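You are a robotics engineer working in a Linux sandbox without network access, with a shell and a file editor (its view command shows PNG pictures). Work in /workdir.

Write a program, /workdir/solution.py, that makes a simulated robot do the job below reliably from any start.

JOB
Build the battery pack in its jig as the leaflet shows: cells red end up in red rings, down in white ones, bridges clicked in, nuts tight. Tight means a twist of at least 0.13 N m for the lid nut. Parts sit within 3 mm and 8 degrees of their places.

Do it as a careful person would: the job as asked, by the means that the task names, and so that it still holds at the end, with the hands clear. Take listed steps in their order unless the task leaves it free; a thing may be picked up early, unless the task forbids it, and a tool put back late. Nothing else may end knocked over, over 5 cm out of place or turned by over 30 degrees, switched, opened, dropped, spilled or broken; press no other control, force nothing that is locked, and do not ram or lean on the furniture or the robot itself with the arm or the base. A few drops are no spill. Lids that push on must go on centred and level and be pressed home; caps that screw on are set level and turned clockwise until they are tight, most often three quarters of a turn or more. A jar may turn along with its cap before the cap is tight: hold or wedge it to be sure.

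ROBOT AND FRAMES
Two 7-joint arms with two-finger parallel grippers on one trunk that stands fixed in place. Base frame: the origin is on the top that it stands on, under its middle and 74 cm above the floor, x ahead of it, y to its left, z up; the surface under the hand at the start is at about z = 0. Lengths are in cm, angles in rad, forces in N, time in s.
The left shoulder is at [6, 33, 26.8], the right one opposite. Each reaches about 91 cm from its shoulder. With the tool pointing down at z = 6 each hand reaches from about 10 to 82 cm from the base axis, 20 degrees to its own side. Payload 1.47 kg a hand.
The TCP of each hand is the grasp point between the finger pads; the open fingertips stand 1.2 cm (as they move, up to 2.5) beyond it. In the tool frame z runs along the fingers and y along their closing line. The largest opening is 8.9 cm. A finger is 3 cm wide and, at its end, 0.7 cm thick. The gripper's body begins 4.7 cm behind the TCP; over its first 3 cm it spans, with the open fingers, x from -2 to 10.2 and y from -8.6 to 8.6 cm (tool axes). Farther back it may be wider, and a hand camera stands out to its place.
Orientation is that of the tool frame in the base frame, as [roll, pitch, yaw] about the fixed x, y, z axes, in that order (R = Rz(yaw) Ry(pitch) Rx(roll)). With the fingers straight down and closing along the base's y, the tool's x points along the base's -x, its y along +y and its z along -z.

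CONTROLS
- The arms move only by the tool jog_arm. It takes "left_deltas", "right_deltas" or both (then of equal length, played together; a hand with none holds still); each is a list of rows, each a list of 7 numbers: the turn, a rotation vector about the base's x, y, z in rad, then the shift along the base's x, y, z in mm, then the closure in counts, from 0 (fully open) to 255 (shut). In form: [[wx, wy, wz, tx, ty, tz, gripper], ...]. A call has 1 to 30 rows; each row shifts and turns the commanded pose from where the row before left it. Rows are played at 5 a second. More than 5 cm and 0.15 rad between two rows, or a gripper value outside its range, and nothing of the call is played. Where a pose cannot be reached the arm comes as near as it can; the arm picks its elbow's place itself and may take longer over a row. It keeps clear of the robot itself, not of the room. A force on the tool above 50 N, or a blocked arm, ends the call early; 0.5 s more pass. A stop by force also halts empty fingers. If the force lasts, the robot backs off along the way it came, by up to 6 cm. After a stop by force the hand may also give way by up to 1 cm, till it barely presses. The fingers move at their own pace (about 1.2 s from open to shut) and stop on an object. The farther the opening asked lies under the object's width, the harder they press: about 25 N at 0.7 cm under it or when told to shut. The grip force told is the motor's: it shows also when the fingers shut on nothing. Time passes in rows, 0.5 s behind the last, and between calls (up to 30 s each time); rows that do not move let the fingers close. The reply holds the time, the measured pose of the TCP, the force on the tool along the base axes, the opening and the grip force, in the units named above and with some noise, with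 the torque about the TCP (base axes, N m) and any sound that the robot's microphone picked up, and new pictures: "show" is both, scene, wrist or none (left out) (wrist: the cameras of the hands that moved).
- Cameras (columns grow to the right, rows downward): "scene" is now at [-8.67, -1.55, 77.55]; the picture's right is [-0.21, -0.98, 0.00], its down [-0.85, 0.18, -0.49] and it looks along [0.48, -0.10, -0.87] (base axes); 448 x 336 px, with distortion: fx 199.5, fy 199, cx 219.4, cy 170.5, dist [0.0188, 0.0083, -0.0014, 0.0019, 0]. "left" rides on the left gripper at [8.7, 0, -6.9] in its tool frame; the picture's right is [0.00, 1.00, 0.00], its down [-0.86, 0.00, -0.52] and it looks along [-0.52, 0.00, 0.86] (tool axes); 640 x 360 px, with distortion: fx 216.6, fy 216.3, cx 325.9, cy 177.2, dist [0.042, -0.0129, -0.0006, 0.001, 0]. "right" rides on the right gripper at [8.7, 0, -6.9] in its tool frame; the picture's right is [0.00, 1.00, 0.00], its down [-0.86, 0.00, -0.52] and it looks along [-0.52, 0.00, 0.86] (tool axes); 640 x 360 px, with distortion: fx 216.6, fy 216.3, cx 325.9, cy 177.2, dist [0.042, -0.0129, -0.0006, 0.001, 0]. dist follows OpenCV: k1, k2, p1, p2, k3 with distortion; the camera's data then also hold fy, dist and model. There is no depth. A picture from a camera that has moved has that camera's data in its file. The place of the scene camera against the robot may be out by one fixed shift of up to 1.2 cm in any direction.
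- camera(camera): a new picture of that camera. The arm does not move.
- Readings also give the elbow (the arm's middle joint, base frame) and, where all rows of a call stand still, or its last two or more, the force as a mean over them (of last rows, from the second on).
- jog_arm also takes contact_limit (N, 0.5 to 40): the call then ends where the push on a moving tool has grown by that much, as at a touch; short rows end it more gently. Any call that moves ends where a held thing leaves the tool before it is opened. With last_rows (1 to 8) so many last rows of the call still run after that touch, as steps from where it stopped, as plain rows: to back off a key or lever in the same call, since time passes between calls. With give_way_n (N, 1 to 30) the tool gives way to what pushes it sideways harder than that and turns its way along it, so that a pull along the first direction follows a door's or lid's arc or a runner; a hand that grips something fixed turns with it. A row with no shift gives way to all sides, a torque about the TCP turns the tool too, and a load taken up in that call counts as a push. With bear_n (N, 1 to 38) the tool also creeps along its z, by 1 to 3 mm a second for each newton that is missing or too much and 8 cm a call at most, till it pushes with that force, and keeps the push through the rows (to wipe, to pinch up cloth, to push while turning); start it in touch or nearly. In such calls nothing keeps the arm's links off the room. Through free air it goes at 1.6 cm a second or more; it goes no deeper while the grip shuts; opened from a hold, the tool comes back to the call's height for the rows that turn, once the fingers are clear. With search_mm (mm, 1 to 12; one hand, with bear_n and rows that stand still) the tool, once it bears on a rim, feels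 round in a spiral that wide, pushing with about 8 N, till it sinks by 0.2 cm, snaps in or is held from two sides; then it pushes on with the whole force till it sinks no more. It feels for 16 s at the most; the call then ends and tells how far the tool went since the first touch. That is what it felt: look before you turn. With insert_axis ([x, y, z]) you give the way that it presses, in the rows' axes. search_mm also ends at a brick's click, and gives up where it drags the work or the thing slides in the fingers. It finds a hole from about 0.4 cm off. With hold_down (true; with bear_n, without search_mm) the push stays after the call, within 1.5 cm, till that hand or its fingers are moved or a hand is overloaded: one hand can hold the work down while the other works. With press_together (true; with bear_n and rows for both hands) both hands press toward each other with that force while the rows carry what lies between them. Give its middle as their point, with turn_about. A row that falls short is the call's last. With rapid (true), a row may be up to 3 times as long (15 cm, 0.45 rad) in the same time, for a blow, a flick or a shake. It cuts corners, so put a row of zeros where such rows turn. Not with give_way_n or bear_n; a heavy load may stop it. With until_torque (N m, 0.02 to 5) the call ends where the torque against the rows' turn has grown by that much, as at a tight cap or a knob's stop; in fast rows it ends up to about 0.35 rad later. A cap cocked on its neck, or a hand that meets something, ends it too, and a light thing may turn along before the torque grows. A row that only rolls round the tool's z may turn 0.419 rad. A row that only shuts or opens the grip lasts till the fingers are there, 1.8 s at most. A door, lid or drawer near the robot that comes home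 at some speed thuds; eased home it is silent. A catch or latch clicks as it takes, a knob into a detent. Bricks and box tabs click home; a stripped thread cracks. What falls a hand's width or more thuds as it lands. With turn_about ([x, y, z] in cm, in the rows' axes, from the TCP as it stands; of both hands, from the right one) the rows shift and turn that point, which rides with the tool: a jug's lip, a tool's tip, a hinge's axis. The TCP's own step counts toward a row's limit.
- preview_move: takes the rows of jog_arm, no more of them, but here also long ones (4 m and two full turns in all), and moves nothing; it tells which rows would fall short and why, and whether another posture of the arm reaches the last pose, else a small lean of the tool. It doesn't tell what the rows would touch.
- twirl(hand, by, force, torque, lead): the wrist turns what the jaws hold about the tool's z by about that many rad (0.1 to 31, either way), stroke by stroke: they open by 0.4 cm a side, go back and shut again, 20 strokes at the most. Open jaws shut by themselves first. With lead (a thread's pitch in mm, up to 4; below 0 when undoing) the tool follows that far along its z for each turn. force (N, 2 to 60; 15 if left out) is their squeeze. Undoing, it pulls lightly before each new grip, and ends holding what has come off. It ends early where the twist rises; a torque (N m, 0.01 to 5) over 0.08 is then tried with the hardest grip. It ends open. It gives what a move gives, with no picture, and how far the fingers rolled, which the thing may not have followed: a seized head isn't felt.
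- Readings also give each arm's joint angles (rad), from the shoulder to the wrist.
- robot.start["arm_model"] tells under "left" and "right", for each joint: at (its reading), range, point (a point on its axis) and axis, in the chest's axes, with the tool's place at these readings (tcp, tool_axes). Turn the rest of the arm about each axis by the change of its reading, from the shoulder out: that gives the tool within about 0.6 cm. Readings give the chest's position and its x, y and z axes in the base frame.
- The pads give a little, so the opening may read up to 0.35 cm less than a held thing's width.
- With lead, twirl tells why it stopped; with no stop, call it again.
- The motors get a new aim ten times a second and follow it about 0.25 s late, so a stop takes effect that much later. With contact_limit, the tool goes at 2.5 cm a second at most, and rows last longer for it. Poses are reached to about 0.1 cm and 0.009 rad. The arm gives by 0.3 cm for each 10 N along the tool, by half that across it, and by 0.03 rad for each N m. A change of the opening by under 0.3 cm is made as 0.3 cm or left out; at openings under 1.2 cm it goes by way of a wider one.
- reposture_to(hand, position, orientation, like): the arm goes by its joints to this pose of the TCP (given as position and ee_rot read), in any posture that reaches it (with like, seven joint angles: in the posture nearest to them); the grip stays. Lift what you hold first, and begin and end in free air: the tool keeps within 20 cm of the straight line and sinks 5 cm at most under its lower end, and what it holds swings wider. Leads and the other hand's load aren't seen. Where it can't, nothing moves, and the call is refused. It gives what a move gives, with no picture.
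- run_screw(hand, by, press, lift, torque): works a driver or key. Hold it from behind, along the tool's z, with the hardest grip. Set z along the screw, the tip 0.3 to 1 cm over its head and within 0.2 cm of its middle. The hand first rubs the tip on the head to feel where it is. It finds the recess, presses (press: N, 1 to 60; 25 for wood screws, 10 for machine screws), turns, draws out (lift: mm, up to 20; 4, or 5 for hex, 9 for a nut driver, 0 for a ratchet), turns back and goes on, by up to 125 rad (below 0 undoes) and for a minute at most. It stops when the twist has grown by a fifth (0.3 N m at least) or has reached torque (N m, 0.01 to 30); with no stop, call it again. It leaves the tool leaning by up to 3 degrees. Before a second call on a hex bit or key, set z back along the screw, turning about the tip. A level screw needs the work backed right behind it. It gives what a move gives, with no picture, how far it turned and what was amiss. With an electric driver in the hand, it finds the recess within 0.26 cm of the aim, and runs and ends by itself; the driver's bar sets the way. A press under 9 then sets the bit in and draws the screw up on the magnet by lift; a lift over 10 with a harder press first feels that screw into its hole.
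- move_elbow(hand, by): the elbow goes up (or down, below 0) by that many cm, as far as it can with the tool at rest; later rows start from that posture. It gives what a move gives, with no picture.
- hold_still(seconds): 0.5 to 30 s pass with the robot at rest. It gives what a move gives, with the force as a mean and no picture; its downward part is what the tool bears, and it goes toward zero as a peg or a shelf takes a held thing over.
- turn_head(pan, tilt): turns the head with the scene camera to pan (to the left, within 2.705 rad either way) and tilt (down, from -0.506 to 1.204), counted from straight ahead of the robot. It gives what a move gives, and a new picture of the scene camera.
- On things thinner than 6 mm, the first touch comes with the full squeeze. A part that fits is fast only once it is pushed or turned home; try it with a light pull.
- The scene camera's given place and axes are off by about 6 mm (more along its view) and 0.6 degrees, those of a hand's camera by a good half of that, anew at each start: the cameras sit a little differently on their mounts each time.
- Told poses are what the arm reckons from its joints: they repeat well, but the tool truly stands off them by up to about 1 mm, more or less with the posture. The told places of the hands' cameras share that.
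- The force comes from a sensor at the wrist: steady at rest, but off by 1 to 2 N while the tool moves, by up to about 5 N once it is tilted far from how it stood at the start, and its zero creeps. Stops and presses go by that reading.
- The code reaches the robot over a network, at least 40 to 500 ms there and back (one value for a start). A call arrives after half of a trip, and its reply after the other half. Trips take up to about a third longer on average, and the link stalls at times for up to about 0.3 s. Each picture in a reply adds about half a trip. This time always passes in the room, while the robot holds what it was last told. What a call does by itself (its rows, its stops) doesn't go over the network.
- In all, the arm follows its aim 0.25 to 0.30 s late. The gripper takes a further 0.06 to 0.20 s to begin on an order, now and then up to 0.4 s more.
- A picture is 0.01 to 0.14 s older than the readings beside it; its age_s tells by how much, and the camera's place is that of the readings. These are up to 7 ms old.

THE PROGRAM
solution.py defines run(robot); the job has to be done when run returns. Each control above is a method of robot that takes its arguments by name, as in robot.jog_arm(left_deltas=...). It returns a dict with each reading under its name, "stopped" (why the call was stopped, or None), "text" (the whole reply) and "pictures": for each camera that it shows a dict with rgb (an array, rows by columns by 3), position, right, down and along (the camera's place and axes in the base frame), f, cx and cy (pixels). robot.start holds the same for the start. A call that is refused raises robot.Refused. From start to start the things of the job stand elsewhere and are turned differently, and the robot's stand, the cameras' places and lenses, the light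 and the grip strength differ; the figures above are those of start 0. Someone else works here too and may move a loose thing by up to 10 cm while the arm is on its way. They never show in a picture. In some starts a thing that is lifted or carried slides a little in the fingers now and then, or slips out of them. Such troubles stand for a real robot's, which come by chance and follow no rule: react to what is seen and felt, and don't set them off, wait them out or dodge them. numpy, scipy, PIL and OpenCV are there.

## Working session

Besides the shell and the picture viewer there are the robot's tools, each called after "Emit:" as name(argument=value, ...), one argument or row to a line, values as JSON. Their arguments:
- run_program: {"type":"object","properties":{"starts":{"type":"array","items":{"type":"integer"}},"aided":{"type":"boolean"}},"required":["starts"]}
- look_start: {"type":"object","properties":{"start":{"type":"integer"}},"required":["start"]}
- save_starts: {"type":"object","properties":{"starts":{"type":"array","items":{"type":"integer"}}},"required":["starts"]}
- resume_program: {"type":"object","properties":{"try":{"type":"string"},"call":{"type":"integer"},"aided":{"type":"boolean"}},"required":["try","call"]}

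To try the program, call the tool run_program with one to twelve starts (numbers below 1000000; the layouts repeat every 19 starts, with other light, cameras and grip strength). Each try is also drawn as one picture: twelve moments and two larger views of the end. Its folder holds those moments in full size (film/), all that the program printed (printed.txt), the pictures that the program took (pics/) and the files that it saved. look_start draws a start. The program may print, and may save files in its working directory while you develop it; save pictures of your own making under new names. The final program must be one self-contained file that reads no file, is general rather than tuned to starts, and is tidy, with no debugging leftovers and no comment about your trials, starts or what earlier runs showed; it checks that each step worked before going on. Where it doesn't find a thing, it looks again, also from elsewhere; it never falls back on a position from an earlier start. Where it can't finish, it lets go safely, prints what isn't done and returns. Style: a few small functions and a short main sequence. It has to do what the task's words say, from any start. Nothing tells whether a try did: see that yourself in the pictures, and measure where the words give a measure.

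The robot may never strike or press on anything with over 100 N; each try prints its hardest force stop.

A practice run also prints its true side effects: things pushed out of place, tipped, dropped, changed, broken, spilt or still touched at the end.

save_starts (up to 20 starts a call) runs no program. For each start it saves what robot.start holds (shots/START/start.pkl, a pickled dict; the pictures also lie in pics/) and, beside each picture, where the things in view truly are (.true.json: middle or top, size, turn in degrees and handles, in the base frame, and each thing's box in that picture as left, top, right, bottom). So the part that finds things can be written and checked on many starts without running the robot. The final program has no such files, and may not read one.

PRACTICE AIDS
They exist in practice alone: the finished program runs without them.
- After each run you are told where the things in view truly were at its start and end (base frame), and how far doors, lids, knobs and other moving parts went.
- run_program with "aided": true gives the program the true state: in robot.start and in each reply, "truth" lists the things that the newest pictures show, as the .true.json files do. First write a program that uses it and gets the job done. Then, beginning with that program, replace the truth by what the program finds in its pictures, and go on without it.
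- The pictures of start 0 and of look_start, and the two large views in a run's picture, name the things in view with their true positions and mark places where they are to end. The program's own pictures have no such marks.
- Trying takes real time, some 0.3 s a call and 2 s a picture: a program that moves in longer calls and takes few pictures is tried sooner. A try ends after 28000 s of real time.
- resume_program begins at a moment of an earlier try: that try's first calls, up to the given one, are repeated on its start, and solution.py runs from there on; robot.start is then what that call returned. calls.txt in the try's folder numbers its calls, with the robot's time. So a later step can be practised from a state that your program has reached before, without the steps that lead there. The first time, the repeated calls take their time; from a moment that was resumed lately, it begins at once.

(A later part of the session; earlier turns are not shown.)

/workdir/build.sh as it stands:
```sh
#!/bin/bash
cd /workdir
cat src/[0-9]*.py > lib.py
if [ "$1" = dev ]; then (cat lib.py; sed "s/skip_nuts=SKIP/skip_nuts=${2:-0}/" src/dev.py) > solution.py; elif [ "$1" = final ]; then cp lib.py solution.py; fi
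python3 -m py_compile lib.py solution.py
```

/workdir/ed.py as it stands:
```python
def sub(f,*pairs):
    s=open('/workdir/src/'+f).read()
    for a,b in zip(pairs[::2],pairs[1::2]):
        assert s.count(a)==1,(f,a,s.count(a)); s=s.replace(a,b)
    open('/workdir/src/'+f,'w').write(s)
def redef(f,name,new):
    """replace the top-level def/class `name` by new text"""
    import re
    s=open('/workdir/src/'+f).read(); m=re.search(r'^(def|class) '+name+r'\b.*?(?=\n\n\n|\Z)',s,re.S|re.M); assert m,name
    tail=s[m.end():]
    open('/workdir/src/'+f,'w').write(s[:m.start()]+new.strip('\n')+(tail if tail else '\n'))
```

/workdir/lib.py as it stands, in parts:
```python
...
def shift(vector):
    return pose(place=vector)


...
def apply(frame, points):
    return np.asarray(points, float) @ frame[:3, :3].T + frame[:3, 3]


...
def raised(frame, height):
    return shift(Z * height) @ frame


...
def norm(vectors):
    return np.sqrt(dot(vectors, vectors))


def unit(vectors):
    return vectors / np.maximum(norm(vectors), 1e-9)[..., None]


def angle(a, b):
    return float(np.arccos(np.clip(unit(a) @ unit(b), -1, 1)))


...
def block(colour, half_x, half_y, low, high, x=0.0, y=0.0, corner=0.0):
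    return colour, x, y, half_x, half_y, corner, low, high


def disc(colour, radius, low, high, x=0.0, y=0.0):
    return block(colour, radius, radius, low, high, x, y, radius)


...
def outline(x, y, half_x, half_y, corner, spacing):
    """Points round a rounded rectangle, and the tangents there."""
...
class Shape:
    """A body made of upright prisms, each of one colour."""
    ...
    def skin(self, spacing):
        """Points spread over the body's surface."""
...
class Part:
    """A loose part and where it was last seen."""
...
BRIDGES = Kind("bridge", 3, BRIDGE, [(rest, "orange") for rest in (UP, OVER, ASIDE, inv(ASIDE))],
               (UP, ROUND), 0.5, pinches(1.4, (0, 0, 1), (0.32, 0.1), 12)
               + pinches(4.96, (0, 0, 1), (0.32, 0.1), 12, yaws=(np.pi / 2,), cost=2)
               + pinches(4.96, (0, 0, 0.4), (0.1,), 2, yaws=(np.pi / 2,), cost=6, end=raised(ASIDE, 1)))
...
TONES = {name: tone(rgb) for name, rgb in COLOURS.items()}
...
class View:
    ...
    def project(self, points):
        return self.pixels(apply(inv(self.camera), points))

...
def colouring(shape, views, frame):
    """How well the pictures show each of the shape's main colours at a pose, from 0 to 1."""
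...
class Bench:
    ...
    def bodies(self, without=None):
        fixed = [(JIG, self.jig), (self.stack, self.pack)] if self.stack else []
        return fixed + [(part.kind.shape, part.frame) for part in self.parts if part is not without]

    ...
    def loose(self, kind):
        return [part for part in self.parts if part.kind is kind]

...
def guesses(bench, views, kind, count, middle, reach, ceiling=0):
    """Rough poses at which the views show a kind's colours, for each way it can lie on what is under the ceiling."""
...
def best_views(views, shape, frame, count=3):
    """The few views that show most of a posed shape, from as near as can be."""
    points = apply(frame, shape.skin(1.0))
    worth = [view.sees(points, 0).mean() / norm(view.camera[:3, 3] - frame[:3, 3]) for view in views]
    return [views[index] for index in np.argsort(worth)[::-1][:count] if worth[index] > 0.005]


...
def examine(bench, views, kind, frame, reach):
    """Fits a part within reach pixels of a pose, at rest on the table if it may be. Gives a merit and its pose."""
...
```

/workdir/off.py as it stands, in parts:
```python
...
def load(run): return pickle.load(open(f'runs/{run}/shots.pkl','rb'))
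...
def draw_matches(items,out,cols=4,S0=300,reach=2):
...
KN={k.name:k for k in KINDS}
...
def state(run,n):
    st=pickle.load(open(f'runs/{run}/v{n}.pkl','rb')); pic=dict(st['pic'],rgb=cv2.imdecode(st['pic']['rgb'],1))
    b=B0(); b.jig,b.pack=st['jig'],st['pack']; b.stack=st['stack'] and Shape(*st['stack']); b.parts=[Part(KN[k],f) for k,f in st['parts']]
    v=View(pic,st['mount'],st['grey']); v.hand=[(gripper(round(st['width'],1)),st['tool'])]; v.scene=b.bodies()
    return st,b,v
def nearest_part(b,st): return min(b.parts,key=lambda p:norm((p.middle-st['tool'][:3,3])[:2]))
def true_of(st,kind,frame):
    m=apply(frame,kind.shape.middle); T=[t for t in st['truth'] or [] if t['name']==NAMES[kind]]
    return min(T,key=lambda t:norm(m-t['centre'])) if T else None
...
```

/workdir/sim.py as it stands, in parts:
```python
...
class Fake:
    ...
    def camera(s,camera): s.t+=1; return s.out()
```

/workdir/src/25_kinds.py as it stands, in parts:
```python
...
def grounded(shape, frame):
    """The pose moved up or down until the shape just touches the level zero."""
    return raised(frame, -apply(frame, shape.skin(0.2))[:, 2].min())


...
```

```bash
cd /workdir && cat > t41.py <<'EOF'
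from off import *
import lib,sys
mode,multi=sys.argv[1],int(sys.argv[2])
pins=[disc("steel", 0.36, 0, 0.578, x) for x in (-1.75, 1.75)]
if mode=='unk': BRIDGES.shape=Shape(block("orange", 2.48, 0.7, 0.58, 1.4, corner=0.2), block('unknown', 2.48, 0.7, 0.578, 0.58, corner=0.2),*pins, spacing=0.2)
if mode.startswith('inset'): BRIDGES.shape=Shape(block("orange", 2.48, 0.7, 0.58, 1.4, corner=0.2), block('unknown', 2.35, 0.55, 0.578, 0.58, corner=0.2),*pins, spacing=0.2)
if mode.startswith('copper'):
    lib.TONES['copper']=TONES['orange']*[.85,.85,1]+[0,0,-.3]
    BRIDGES.shape=Shape(block("orange", 2.48, 0.7, 0.58, 1.4, corner=0.2), block('copper', 2.48, 0.7, 0.578, 0.58, corner=0.2),*pins, spacing=0.2)
    _l=lib.likeness
    def lk(tones,ideal):
        cu=(abs(ideal[...,0]-lib.TONES['copper'][0])<1e-5); 
        if not cu.any(): return _l(tones,ideal)
        return np.max([_l(tones,ideal+cu[...,None]*np.array(d)) for d in ([0,0,0],[0,0,.5],[-.1,.1,-.5])],0)
    lib.likeness=lk
if mode.endswith('+'):
    S=BRIDGES.shape; S.outlines[2:]=[outline(*d[:5],0.07) for d in S.dims[2:]]
away={'75:133','1013:172','1013:173','1021:175','1021:260','1021:261','1021:270','93:141','99:189'}
bad=0; M=[]; E=[]; side={}
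for run,n,tt,p,prev in pickle.load(open('inst.pkl','rb')):
    st,b,v=state(run,n); kind=BRIDGES; part=min(b.loose(kind),key=lambda q:norm(q.middle-p)); b.parts.remove(part); v.scene=b.bodies(); name=f'{run[9:]}:{n}'
    key=(run,*np.round(p))
    if key not in side: side[key]=unit((p-v.camera[:3,3])[:2])*(-1 if name in away else 1) if name!='1012:196' else None
    V=[]
    if multi:
        for m in prev[-12:]:
            _,b2,v2=state(run,m); b2.parts=[q for q in b2.parts if norm(q.middle-p)>1]; v2.scene=b2.bodies(); V.append(v2)
        V=best_views(V,kind.shape,part.frame,multi)
    R=[]
    for s in guesses(b,[v],kind,1,p*[1,1,0],(5,5),p[2]):
        m,f=examine(b,[v]+V,kind,s,8); t=np.degrees(angle(f[:3,2],Z))
        ok=abs(t-tt)<32 and (abs(tt-90)>30 or side[key] is None or f[:2,2]@side[key]>0)
        R.append((m,ok,t,colouring(kind.shape,[v],f),norm(apply(f,kind.shape.middle)-p)))
    good=max([r for r in R if r[1]],default=(0,0,0,0,0)); wrong=max([r for r in R if not r[1]],default=(0,0,0,0,0)); bad+=wrong[0]>=good[0]; M.append(good[0]-wrong[0]); E.append((good[0],abs(good[2]-tt),good[4]))
    if good[0]-wrong[0]<0.03: print(name,'t',tt,f'good {good[0]:.2f} t{good[2]:.0f} c{good[3]:.2f} d{good[4]:.2f} | wrong {wrong[0]:.2f} t{wrong[2]:.0f} c{wrong[3]:.2f}')
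print(mode,multi,'bad',bad,'margins',np.percentile(M,[5,15,50]),'merit',np.percentile(np.array(E)[:,0],[5,50]),'tilt err',np.percentile(np.array(E)[:,1],[75,90]),'d',np.percentile(np.array(E)[:,2],[50,90]))
EOF
export OMP_NUM_THREADS=1; time ( (for m in rust unk inset copper; do python3 t41.py $m 0; done > /tmp/a.txt &  for m in inset+ copper+; do python3 t41.py $m 0; done > /tmp/b.txt; python3 t41.py rust 2 >> /tmp/b.txt; wait) ); cat /tmp/a.txt /tmp/b.txt
```

```text
74:120 t 180 good 0.45 t180 c0.76 d0.22 | wrong 0.46 t7 c0.58
75:139 t 90 good 0.56 t90 c0.88 d0.18 | wrong 0.62 t81 c0.95
1013:173 t 90 good 0.00 t0 c0.00 d0.00 | wrong 0.70 t90 c0.98
1021:270 t 90 good 0.68 t90 c0.96 d0.67 | wrong 0.77 t90 c0.90
93:141 t 90 good 0.68 t90 c0.97 d0.12 | wrong 0.82 t61 c0.98
94:144 t 90 good 0.51 t90 c0.77 d0.08 | wrong 0.68 t105 c0.89
99:154 t 90 good 0.58 t76 c0.82 d0.17 | wrong 0.80 t104 c0.97
99:170 t 90 good 0.72 t68 c0.93 d0.25 | wrong 0.76 t104 c0.94
1018:166 t 0 good 0.66 t0 c0.76 d0.15 | wrong 0.65 t76 c0.88
rust 0 bad 8 margins [-0.102  0.044  0.214] merit [0.463 0.718] tilt err [ 5.107 14.84 ] d [0.153 0.304]
61:141 t 41 good 0.47 t17 c0.82 d0.35 | wrong 0.46 t161 c0.81
75:133 t 90 good 0.65 t90 c0.93 d0.10 | wrong 0.70 t90 c0.98
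75:136 t 90 good 0.50 t90 c0.75 d0.26 | wrong 0.53 t174 c1.00
75:139 t 90 good 0.56 t90 c0.88 d0.18 | wrong 0.61 t90 c0.96
1008:207 t 180 good 0.49 t178 c0.71 d0.30 | wrong 0.49 t0 c0.66
1013:172 t 90 good 0.72 t90 c0.89 d0.17 | wrong 0.72 t90 c0.94
1013:173 t 90 good 0.00 t0 c0.00 d0.00 | wrong 0.72 t90 c0.99
1021:175 t 90 good 0.65 t90 c0.81 d0.09 | wrong 0.63 t90 c0.93
1021:261 t 90 good 0.72 t90 c0.92 d0.01 | wrong 0.75 t90 c0.98
1021:270 t 90 good 0.67 t90 c0.96 d0.67 | wrong 0.77 t90 c0.90
92:142 t 90 good 0.79 t90 c0.91 d0.16 | wrong 0.78 t160 c1.00
93:141 t 90 good 0.68 t90 c0.97 d0.12 | wrong 0.82 t60 c0.97
94:144 t 90 good 0.64 t90 c0.84 d0.09 | wrong 0.68 t105 c0.89
99:154 t 90 good 0.80 t67 c0.96 d0.23 | wrong 0.80 t104 c0.97
99:189 t 90 good 0.75 t90 c0.91 d0.22 | wrong 0.85 t61 c0.95
1018:166 t 0 good 0.66 t0 c0.76 d0.15 | wrong 0.65 t76 c0.88
unk 0 bad 9 margins [-0.058  0.007  0.188] merit [0.502 0.718] tilt err [ 3.298 15.857] d [0.147 0.324]
61:141 t 41 good 0.47 t17 c0.82 d0.35 | wrong 0.46 t167 c0.82
74:120 t 180 good 0.46 t180 c0.61 d0.23 | wrong 0.52 t59 c0.70
75:133 t 90 good 0.65 t90 c0.93 d0.10 | wrong 0.65 t90 c0.93
75:139 t 90 good 0.56 t90 c0.88 d0.18 | wrong 0.62 t90 c0.91
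1013:173 t 90 good 0.00 t0 c0.00 d0.00 | wrong 0.57 t90 c0.94
1021:175 t 90 good 0.65 t90 c0.81 d0.09 | wrong 0.62 t90 c0.88
1021:261 t 90 good 0.72 t90 c0.92 d0.01 | wrong 0.69 t90 c0.94
1021:270 t 90 good 0.52 t90 c0.90 d0.63 | wrong 0.77 t90 c0.90
93:141 t 90 good 0.68 t90 c0.97 d0.12 | wrong 0.72 t20 c0.91
94:144 t 90 good 0.56 t90 c0.81 d0.08 | wrong 0.69 t105 c0.89
99:154 t 90 good 0.77 t75 c0.97 d0.17 | wrong 0.80 t104 c0.96
99:170 t 90 good 0.73 t68 c0.94 d0.25 | wrong 0.76 t104 c0.94
1018:166 t 0 good 0.66 t0 c0.76 d0.15 | wrong 0.65 t76 c0.88
inset 0 bad 9 margins [-0.056  0.029  0.174] merit [0.309 0.693] tilt err [ 1.845 18.88 ] d [0.145 0.273]
74:120 t 180 good 0.46 t180 c0.66 d0.18 | wrong 0.54 t58 c0.80
1008:207 t 180 good 0.49 t180 c0.79 d0.19 | wrong 0.49 t0 c0.66
1013:172 t 90 good 0.72 t90 c0.89 d0.17 | wrong 0.70 t90 c0.95
1013:173 t 90 good 0.00 t0 c0.00 d0.00 | wrong 0.71 t90 c0.98
1021:261 t 90 good 0.72 t90 c0.92 d0.01 | wrong 0.69 t90 c0.96
1021:270 t 90 good 0.68 t90 c0.97 d0.67 | wrong 0.77 t90 c0.90
93:141 t 90 good 0.68 t90 c0.97 d0.12 | wrong 0.83 t61 c0.97
94:144 t 90 good 0.58 t90 c0.80 d0.09 | wrong 0.68 t105 c0.89
99:154 t 90 good 0.45 t90 c0.89 d0.16 | wrong 0.80 t104 c0.97
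99:170 t 90 good 0.42 t90 c0.87 d0.02 | wrong 0.77 t104 c0.94
99:189 t 90 good 0.75 t90 c0.91 d0.22 | wrong 0.86 t61 c0.95
1018:166 t 0 good 0.66 t0 c0.76 d0.15 | wrong 0.65 t76 c0.88
copper 0 bad 9 margins [-0.11   0.034  0.234] merit [0.465 0.714] tilt err [ 3.124 14.731] d [0.145 0.304]
61:141 t 41 good 0.48 t17 c0.82 d0.35 | wrong 0.54 t77 c0.82
74:120 t 180 good 0.36 t180 c0.51 d0.18 | wrong 0.45 t7 c0.58
75:133 t 90 good 0.59 t90 c0.93 d0.11 | wrong 0.64 t90 c0.92
75:139 t 90 good 0.46 t90 c0.85 d0.16 | wrong 0.58 t90 c0.86
1008:207 t 180 good 0.49 t180 c0.65 d0.19 | wrong 0.49 t0 c0.66
1013:173 t 90 good 0.00 t0 c0.00 d0.00 | wrong 0.54 t90 c0.95
1020:261 t 154 good 0.08 t167 c0.20 d0.66 | wrong 0.21 t26 c0.46
1020:265 t 154 good 0.24 t174 c0.36 d0.54 | wrong 0.21 t24 c0.28
1021:260 t 90 good 0.54 t90 c0.91 d0.03 | wrong 0.71 t90 c0.98
1021:261 t 90 good 0.66 t90 c0.93 d0.02 | wrong 0.68 t90 c0.97
1021:270 t 90 good 0.49 t90 c0.89 d0.70 | wrong 0.75 t90 c0.89
93:141 t 90 good 0.61 t90 c0.96 d0.09 | wrong 0.67 t20 c0.91
94:148 t 90 good 0.54 t90 c0.95 d0.11 | wrong 0.76 t71 c0.97
inset+ 0 bad 11 margins [-0.139  0.015  0.156] merit [0.29  0.652] tilt err [ 0.364 16.668] d [0.141 0.302]
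61:141 t 41 good 0.48 t17 c0.82 d0.35 | wrong 0.58 t77 c0.91
74:120 t 180 good 0.46 t180 c0.65 d0.18 | wrong 0.45 t6 c0.58
75:139 t 90 good 0.46 t90 c0.85 d0.16 | wrong 0.44 t90 c0.85
1008:207 t 180 good 0.50 t180 c0.77 d0.19 | wrong 0.49 t0 c0.66
1013:173 t 90 good 0.00 t0 c0.00 d0.00 | wrong 0.62 t90 c0.97
1021:260 t 90 good 0.54 t90 c0.91 d0.03 | wrong 0.65 t90 c0.98
1021:270 t 90 good 0.58 t90 c0.97 d0.67 | wrong 0.75 t90 c0.89
93:141 t 90 good 0.61 t90 c0.96 d0.09 | wrong 0.71 t60 c0.93
94:144 t 90 good 0.50 t90 c0.81 d0.10 | wrong 0.63 t104 c0.90
94:148 t 90 good 0.54 t90 c0.95 d0.11 | wrong 0.76 t81 c0.99
99:154 t 90 good 0.78 t67 c0.98 d0.23 | wrong 0.76 t104 c0.98
99:170 t 90 good 0.64 t76 c0.97 d0.13 | wrong 0.71 t104 c0.93
99:189 t 90 good 0.68 t90 c0.86 d0.15 | wrong 0.86 t61 c0.95
copper+ 0 bad 9 margins [-0.141  0.023  0.194] merit [0.474 0.7  ] tilt err [ 1.339 14.522] d [0.138 0.287]
75:133 t 90 good 0.35 t90 c0.87 d0.20 | wrong 0.36 t90 c0.71
75:139 t 90 good 0.37 t90 c0.83 d0.18 | wrong 0.40 t90 c0.79
1008:207 t 180 good 0.40 t180 c0.77 d0.20 | wrong 0.41 t0 c0.66
1013:172 t 90 good 0.21 t90 c0.91 d0.04 | wrong 0.70 t94 c0.93
1013:173 t 90 good 0.00 t0 c0.00 d0.00 | wrong 0.62 t90 c0.98
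1021:175 t 90 good 0.37 t90 c0.81 d0.09 | wrong 0.59 t90 c0.93
1021:260 t 90 good 0.25 t90 c0.95 d0.18 | wrong 0.60 t86 c0.98
1021:261 t 90 good 0.24 t90 c0.94 d0.18 | wrong 0.63 t88 c0.99
1021:270 t 90 good 0.68 t90 c0.96 d0.67 | wrong 0.77 t90 c0.90
94:144 t 90 good 0.44 t90 c0.78 d0.08 | wrong 0.45 t90 c0.78
94:145 t 90 good 0.44 t90 c0.75 d0.06 | wrong 0.42 t90 c0.66
94:146 t 90 good 0.42 t90 c0.73 d0.06 | wrong 0.40 t90 c0.64
94:148 t 90 good 0.39 t90 c0.92 d0.08 | wrong 0.38 t90 c0.72
94:150 t 90 good 0.45 t90 c0.74 d0.07 | wrong 0.43 t90 c0.65
99:154 t 90 good 0.43 t90 c0.77 d0.15 | wrong 0.44 t90 c0.87
99:170 t 90 good 0.41 t90 c0.79 d0.11 | wrong 0.51 t90 c0.80
99:174 t 90 good 0.51 t90 c0.86 d0.16 | wrong 0.54 t90 c0.67
1013:147 t 0 good 0.66 t0 c0.90 d0.05 | wrong 0.65 t39 c0.94
rust 2 bad 13 margins [-0.241 -0.008  0.169] merit [0.238 0.623] tilt err [0.354 9.905] d [0.166 0.273]
real	5m47.240s
user	10m10.453s
sys	0m5.756s
```

```bash
cd /workdir && cat > t42.py <<'EOF'
from off import *
I={f'{r[9:]}:{n}':(r,n,tt,p,prev) for r,n,tt,p,prev in pickle.load(open('inst.pkl','rb'))}
ims=[]
for name in ('1013:172','1021:175','1021:260'):
    run,n,tt,p,prev=I[name]; V=[(m,state(run,m)[2]) for m in [n]+prev[-7:]]
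    V=sorted(V,key=lambda mv:norm(mv[1].camera[:3,3]-p))[:5]
    for m,v in V:
        c=v.project(p[None])[0]; d=norm(v.camera[:3,3]-p); h=2.7*216/d*1.25; S=120/h
        im=cv2.warpAffine(np.clip(v.rgb[:,:,::-1],0,255).astype('u1'),np.array([[-S,0,120+S*c[0]],[0,-S,110+S*c[1]]]),(240,220),flags=cv2.INTER_CUBIC); cv2.putText(im,f"{run[9:]}:{m} cam{np.round(v.camera[:3,3]-p).astype(int)}",(2,12),0,.45,(0,255,255),1); ims.append(im)
    while len(ims)%5: ims.append(np.zeros_like(ims[0]))
cv2.imwrite('v/a.png',np.vstack([np.hstack(ims[i:i+5]) for i in range(0,len(ims),5)]))
EOF
python3 t42.py
```

```text
(no output)
```

View /workdir/v/a.png

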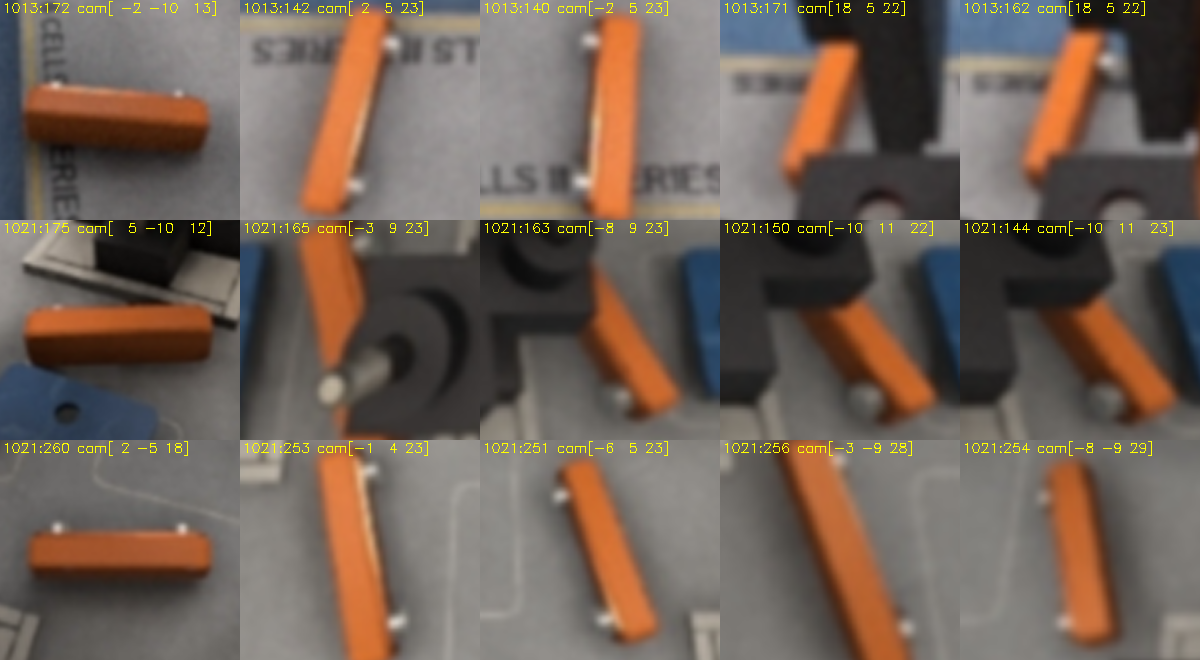

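```bash
cd /workdir && cat > /tmp/e.py <<'EOF'
from ed import *
sub('25_kinds.py','''    """The pose moved up or down until the shape just touches the level zero."""
    return raised(frame, -apply(frame, shape.skin(0.2))[:, 2].min())''','''    """The pose shifted until the shape's main solid is over the origin and the shape just touches the level zero."""
    x, y, _ = apply(frame, shape.middles[0])
    return shift((-x, -y, -apply(frame, shape.skin(0.2))[:, 2].min())) @ frame''')
EOF
PYTHONPATH=. python3 /tmp/e.py && ./build.sh && cat > t43.py <<'EOF'
from off import *
import sys
I={f'{r[9:]}:{n}':(r,n,tt,p,prev) for r,n,tt,p,prev in pickle.load(open('inst.pkl','rb'))}
items=[]; kind=BRIDGES
for name in sys.argv[1:]:
    run,n,tt,p,prev=I[name]; st,b,v=state(run,n); part=min(b.loose(kind),key=lambda q:norm(q.middle-p)); b.parts.remove(part); v.scene=b.bodies(); V=[]
    for m in prev[-12:]:
        _,b2,v2=state(run,m); b2.parts=[q for q in b2.parts if norm(q.middle-p)>1]; v2.scene=b2.bodies(); V.append(v2)
    V=best_views(V,kind.shape,part.frame,2)
    for s in guesses(b,[v],kind,1,p*[1,1,0],(5,5),p[2])[2:]:
        m,f=examine(b,[v]+V,kind,s,8); print(name,f'{m:.2f}',apply(f,kind.shape.middle)-p,f[:3,2])
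        items+=[(w,kind.shape,f,f'{name} {m:.2f}') for w in [v]+V]
draw_matches(items,'v/a.png',6,210)
EOF
OMP_NUM_THREADS=1 python3 t43.py 1021:260 1013:172 94:144 99:154
```

```text
1021:260 0.25 [-0.039  0.179  0.   ] [ 0.277 -0.961  0.   ]
1021:260 0.60 [ 0.137 -0.394 -0.282] [-0.272  0.959  0.082]
1013:172 0.21 [-0.036  0.016  0.   ] [-0.168 -0.986  0.   ]
1013:172 0.55 [-0.14  -0.676  0.   ] [0.169 0.986 0.   ]
94:144 0.45 [-0.645 -0.013  0.   ] [1.   0.02 0.  ]
94:144 0.45 [-0.076  0.002  0.   ] [-1.    -0.024  0.   ]
99:154 0.42 [ 0.046 -0.137  0.   ] [0.953 0.302 0.   ]
99:154 0.44 [0.622 0.021 0.   ] [-0.953 -0.304  0.   ]
```

View /workdir/v/a.png

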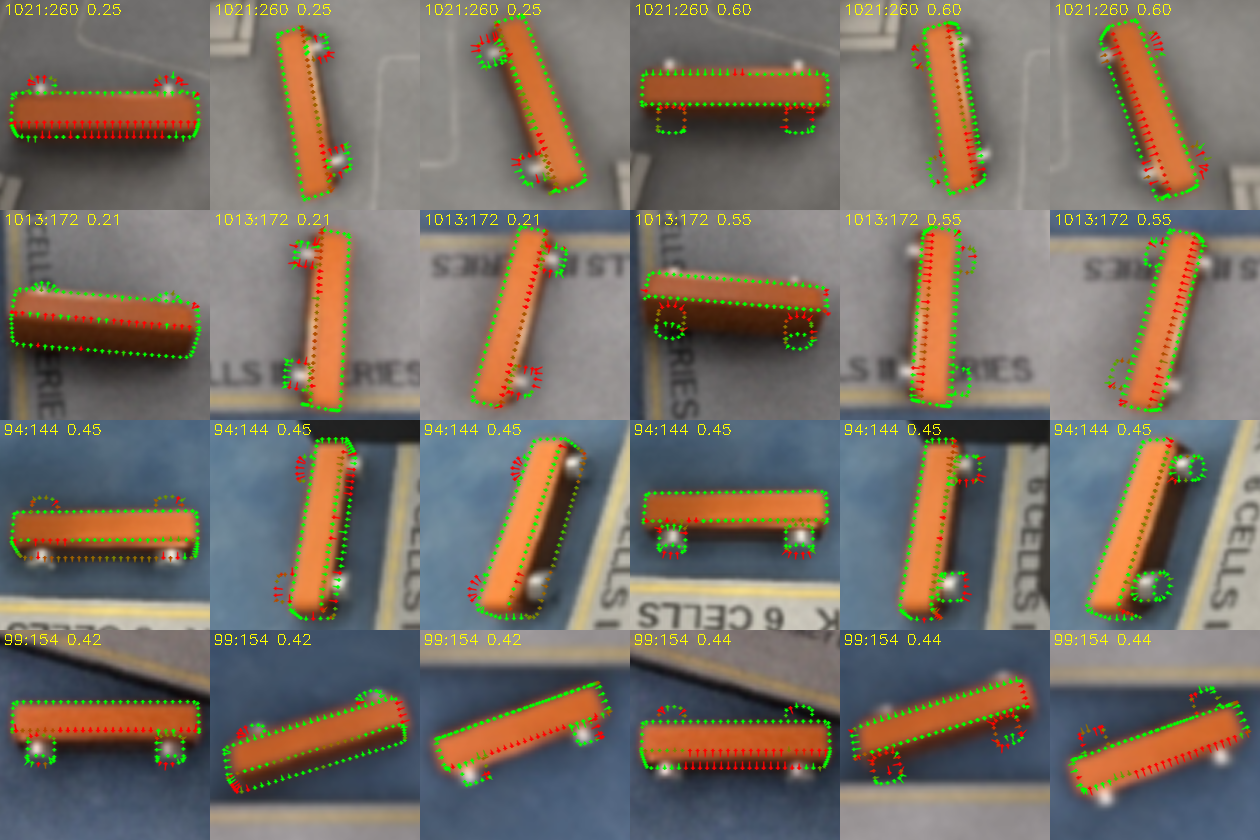

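```bash
cd /workdir && sed -n '92,112p;128,175p' runs/019_start99/log.txt | grep -v "TROUBLE stopped" | cut -c1-190
```

```text
 314.2 #107     right jog_arm {'bear_n': 22} None heard: snap [28.62  8.32 10.59] F [-5.5 -6.5 21.2] w 5.01
 318.1 #109 SEATED True 0.94 0.98 bridge [28.52  8.08  8.4 ] t0 y-0.2 err [-0.08 -0.02  0.  ] t0 y90.0
 318.1 #109 plan None
 318.1 #109 plan right cost 4.5 g2.3 w1.4 lean 10,15 yaw 121,120 from [15.87 -4.03  1.17]
 323.5 #110 refresh True [0.13 0.04] [0.69, 0.94, 0.84, 0.67] bridge [15.78 -4.16  1.17] t15 y123.1 err [-0.22 -0.16 -0.03] t41 y-137.0
 330.4 #114 grip 1.15
 331.8 #115 set_down
 333.2 #116     right jog_arm {} stopped in row 4 (right hand): the held thing left the tool; the comma [15.98 -4.05 17.41] F [ 0.3  0.1 -0.3] w 0.0
 333.2 #116 recover
 336.4 #118 regain
 364.1 #125 SEATED False 0.01 0.02 bridge [28.52  5.48  8.4 ] t0 y-0.2 err [-0.08 -2.62  0.  ] t0 y90.0
 364.1 #125 spot 4 missing []
 364.1 #125    new bridge [14.51 -8.09  0.7 ] t90 y107.6
 364.1 #125 search
 364.1 #125 plan None
 364.1 #125 plan left cost 5.0 g0.3 w1.4 lean 12,15 yaw 31,90 from [ 15.7  -19.35   1.18]
 387.6 #128 refresh True [0.32 0.15] [0.63, 0.7, 0.9, 0.82] bridge [ 15.74 -19.57   1.18] t24 y33.2 err [ 0.04 -0.27 -0.02] t14 y122.0
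 393.9 #131 grip 1.4
 442.8 #153 plan None
 442.8 #153 plan_handover left cost 7.5 g5.1 w4.96 lean 15,38 yaw -162,113 from [14.51 -8.09  0.7 ]
 452.4 #154 refresh False [0.23 0.27] [0.97, 0.59, 0.57, 0.74] bridge [14.61 -8.24  0.74] t74 y106.8 err [ 0.11 -0.14  0.04] t90 y-163.0
 452.4 #154 plan None
 452.4 #154 plan None
 452.4 #154 plan_handover left cost 8.3 g6.0 w4.96 lean 16,45 yaw -163,113 from [14.61 -8.24  0.74]
 458.7 #155 refresh True [0.32 0.14] [0.74, 0.67, 0.63, 0.8] bridge [14.33 -8.28  0.84] t77 y111.7 err [-0.17 -0.18  0.14] t90 y-163.0
 467.8 #159 grip TROUBLE the fingers missed a bridge
 467.8 #159 attempt TROUBLE the fingers missed a bridge
 467.8 #159 recover
 469.4 #160 regain
 495.9 #167 SEATED False 0.06 0.02 bridge [28.49  2.77  8.4 ] t0 y-0.0 err [-0.01 -2.63  0.  ] t0 y-90.0
 495.9 #167 spot 4 missing []
 495.9 #167    new bridge [14.17 -5.88  0.7 ] t90 y111.5
 495.9 #167 search
 495.9 #167 plan None
 495.9 #167 plan None
 495.9 #167 plan_handover right cost 7.7 g5.1 w4.96 lean 15,38 yaw -158,-67 from [14.17 -5.88  0.7 ]
 522.3 #170 refresh False [0.35 0.41] [0.73, 0.51, 0.49, 0.77] bridge [14.37 -5.68  0.86] t67 y109.2 err [0.17 0.02 0.16] t90 y-159.0
 522.3 #170 plan None
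 522.3 #170 plan None
 522.3 #170 plan_handover left cost 11.5 g6.3 w4.96 lean 9,37 yaw -160,113 from [14.37 -5.68  0.86]
 533.7 #172     right reposture_to {} None [ 42.64 -42.28  40.  ] F [-0.3  0.4  0.3] w 6.08
 543.9 #174 refresh True [0.34 0.18] [0.77, 0.68, 0.62, 0.8] bridge [14.1  -5.83  0.84] t73 y113.4 err [-0.1  -0.13  0.14] t90 y-159.0
 552.0 #178     left jog_arm {} stopped in row 1 (left hand): the held thing left the tool; the comman [14.18 -5.96  3.83] F [-0.6 -0.1  1.8] w 0.0
 553.7 #179 grip TROUBLE the fingers missed a bridge
 553.7 #179 attempt TROUBLE the fingers missed a bridge
 553.7 #179 recover
 555.3 #180 regain
 565.2 #183     left reposture_to {} None [ 8.61 -5.84 21.19] F [-0.5  0.   0.3] w 8.85
 582.9 #188 SEATED False 0.06 0.02 bridge [28.49  2.77  8.4 ] t0 y-0.0 err [-0.01 -2.63  0.  ] t0 y-90.0
 582.9 #188 spot 4 missing []
 582.9 #188    new bridge [13.29 -3.57  0.7 ] t90 y113.2
 582.9 #188 search
 582.9 #188 plan None
 582.9 #188 plan None
 582.9 #188 plan_handover left cost 7.1 g3.6 w4.96 lean 0,45 yaw 23,-67 from [13.29 -3.57  0.7 ]
 597.0 #189 refresh True [0.02 0.  ] [0.68, 0.69, 0.83, 0.82] bridge [13.27 -3.57  0.7 ] t90 y113.0 err [-0.13 -0.17  0.  ] t90 y-157.0
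 605.0 #194 grip 5.01
 606.4 #195 hand_over
 612.9 #196 inspect [0.14 0.09 0.15] [-0.03  0.53  0.12] [0.79, 0.66, 0.5, 0.48] bridge [44.01 -0.64 27.48] t44 y22.9 err [-0.09 -0.04 -0.02] t44 y113.0
 624.1 #200 grip 1.4
 636.0 #204     left reposture_to {} None [26.5  64.79 40.01] F [-0.6 -0.1  0.5] w 5.6
 636.0 #204 set_down
 643.9 #206     right jog_arm {'contact_limit': 4} stopped in row 17 (right hand): the force on the tool changed by as mu [35.95 17.32  4.02] F [-0.3 -0.1  0.9] w 1.4
 647.1 #208 plan right cost 1.7 g0.0 w1.4 lean 0,0 yaw 60,-0 from [35.96 17.33  1.5 ]
 649.5 #209 refresh True [0.18 0.01] [0.5, 0.48, 0.84, 0.82] bridge [35.99 17.51  1.5 ] t0 y59.3 err [-0.01  0.11  0.  ] t0 y150.0
 655.6 #212 grip 1.4
```

```bash
cd /workdir && awk '{n=substr($2,2)+0} n>=143 && n<=175' runs/019_start94/log.txt | cut -c1-190;  sed -n '212,233p' runs/019_start99/log.txt | grep -v "TROUBLE stopped" | cut -c1-190
```

```text
 435.4 #143 SEATED True 0.95 0.97 bridge [33.45  0.46  8.4 ] t0 y0.1 err [-0.05 -0.04  0.  ] t0 y-90.0
 435.4 #143 plan None
 435.4 #143 plan None
 435.4 #143 plan_handover None
 435.4 #143 plan left cost 8.1 g6.5 w4.96 lean 11,11 yaw 5,5 from [19.82 -0.5   0.55]
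 441.0 #144 refresh False [2.05 3.02] [0.76, 0.66, 0.64, 0.65] bridge [19.2  -0.54  0.76] t105 y91.7 err [-0.8  -0.04  0.06] t90 y-179.0
 441.0 #144 plan None
 441.0 #144 plan None
 441.0 #144 plan_handover left cost 6.0 g3.8 w4.96 lean 1,58 yaw 2,-58 from [19.2  -0.54  0.76]
 448.0 #145 refresh False [2.14 2.88] [0.66, 0.71, 0.71, 0.65] bridge [19.95 -0.52  0.7 ] t90 y90.9 err [-0.05 -0.02  0.  ] t90 y-179.0
 448.0 #145 plan None
 448.0 #145 plan None
 448.0 #145 plan_handover left cost 5.4 g3.6 w4.96 lean 0,45 yaw 1,113 from [19.95 -0.52  0.7 ]
 455.7 #146 refresh False [0.33 0.49] [0.65, 0.65, 0.62, 0.82] bridge [19.79 -0.53  0.81] t62 y89.4 err [-0.21 -0.03  0.11] t90 y-179.0
 455.7 #146 plan None
 455.7 #146 plan None
 455.7 #146 plan_handover left cost 8.9 g5.4 w4.96 lean 28,45 yaw -179,-67 from [19.79 -0.53  0.81]
 468.9 #148 refresh False [0.47 0.53] [0.82, 0.61, 0.6, 0.79] bridge [20.1  -0.47  0.71] t92 y91.6 err [0.1  0.03 0.01] t90 y-179.0
 468.9 #148 plan None
 468.9 #148 plan None
 468.9 #148 plan_handover left cost 5.6 g3.6 w4.96 lean 2,45 yaw 2,113 from [20.1  -0.47  0.71]
 481.6 #150 refresh True [0.18 0.04] [0.66, 0.69, 0.71, 0.7] bridge [19.93 -0.52  0.7 ] t90 y91.3 err [-0.07 -0.02  0.  ] t90 y-179.0
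 489.2 #153 grip 5.01
 490.9 #154 hand_over
 496.1 #155 inspect [-0.02 -0.02  0.02] [ 0.04 -0.06 -0.1 ] [0.62, 0.18, 0.09, 0.03] bridge [44.18 -0.48 27.43] t45 y-157.2 err [-0.02 -0.08  0.03] t45 y-67.0
 512.1 #162 grip 1.4
 523.6 #166     left reposture_to {} None [26.42 64.87 40.07] F [ 0.2 -0.7 -0.2] w 5.6
 523.6 #166 set_down
 532.5 #168     right jog_arm {'contact_limit': 4} stopped in row 17 (right hand): the force on the tool changed by as mu [40.9  24.47  4.15] F [-0.3  0.1  1. ] w 1.4
 536.2 #170 plan right cost 1.8 g0.0 w1.4 lean 0,0 yaw 90,0 from [40.93 24.54  1.5 ]
 539.0 #171 refresh True [0.16 0.01] [0.09, 0.03, 0.82, 0.81] bridge [40.93 24.7   1.5 ] t0 y-89.3 err [0.03 0.1  0.  ] t0 y0.0
 546.1 #174 grip 1.4
 819.2 #262     right twirl {} None [28.63 10.73 13.84] F [0.2 0.3 0.3] w 3.28
 822.5 #264 SEATED True 0.89 0.91 nut [28.46 10.72 11.45] t0 y-90.0 err [-0.04  0.02 -0.15] t0 y-102.0
 822.5 #264 plan None
 822.5 #264 plan right cost 3.2 g1.8 w2.18 lean 0,0 yaw 16,-0 from [34.84  8.27  1.45]
 828.0 #265 refresh True [0.18 0.01] [0.53, 0.89, 0.91, 0.9] nut [34.91  8.44  1.45] t0 y1.2 err [ 0.01  0.04 -0.05] t0 y149.0
 834.2 #268 grip 2.16
 835.6 #269 set_down
 838.6 #270     right jog_arm {} stopped in row 11 (right hand): the held thing left the tool; the comm heard: thud [38.38 -6.63 14.72] F [0.1 0.6 0.4] w 0.0
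 838.6 #270 recover
 841.9 #272 regain
 871.2 #278 SEATED False 0.07 0.0 nut [28.47  0.28 11.45] t0 y-90.0 err [ -0.03 -10.42  -0.15] t0 y-102.0
 871.2 #278 spot 4 missing []
 871.2 #278    new nut [37.32 -5.4   1.45] t0 y0.7
 871.2 #278 search
 871.2 #278 plan right cost 1.4 g0.0 w2.18 lean 0,0 yaw -74,-60 from [37.32 -5.4   1.45]
 880.0 #279 refresh True [0.08 0.  ] [0.27, 0.27, 0.88, 0.88] nut [37.34 -5.48  1.45] t0 y0.7 err [-0.06  0.02 -0.05] t0 y136.0
 888.0 #284 grip 2.21
 891.2 #286     right jog_arm {} stopped in row 8 (right hand): the held thing left the tool; the comma heard: thud [30.65 -0.99 16.37] F [0.  0.1 1.1] w 0.0
```

```bash
cd /workdir && cat > t44.py <<'EOF'
from off import *
ims=[]
for run,n in (('019_start99',196),('019_start94',155),('019_start99',155),('019_start94',145),('019_start1021',233),('019_start93',124),('019_start1012',196),('019_start1020',264)):
    st,b,v=state(run,n); p=nearest_part(b,st) if not st['load'] else Part(KN[st['load'][0]],st['tool']@st['load'][1]); t=true_of(st,BRIDGES,p.frame); p=np.array(t['centre'])
    c=v.project(p[None])[0]; d=norm(v.camera[:3,3]-p); h=2.7*216/d*1.15; S=200/h
    raw=st['pic']['rgb']; raw=cv2.imdecode(raw,1)[:,:,::-1]
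    im=cv2.warpAffine(raw,np.array([[-S,0,200+S*c[0]],[0,-S,130+S*c[1]]]),(400,260),flags=cv2.INTER_LANCZOS4); im=(255*(im/255.)**.7).astype('u1'); cv2.putText(im,f"{run[9:]}:{n} t{t['tilt']} cam{np.round(v.camera[:3,3]-p).astype(int)}",(2,12),0,.45,(0,255,255),1); ims.append(im)
ims.append(np.zeros_like(ims[0]))
cv2.imwrite('v/a.png',np.vstack([np.hstack(ims[i:i+3]) for i in range(0,9,3)]))
EOF
python3 t44.py
```

```text
(no output)
```

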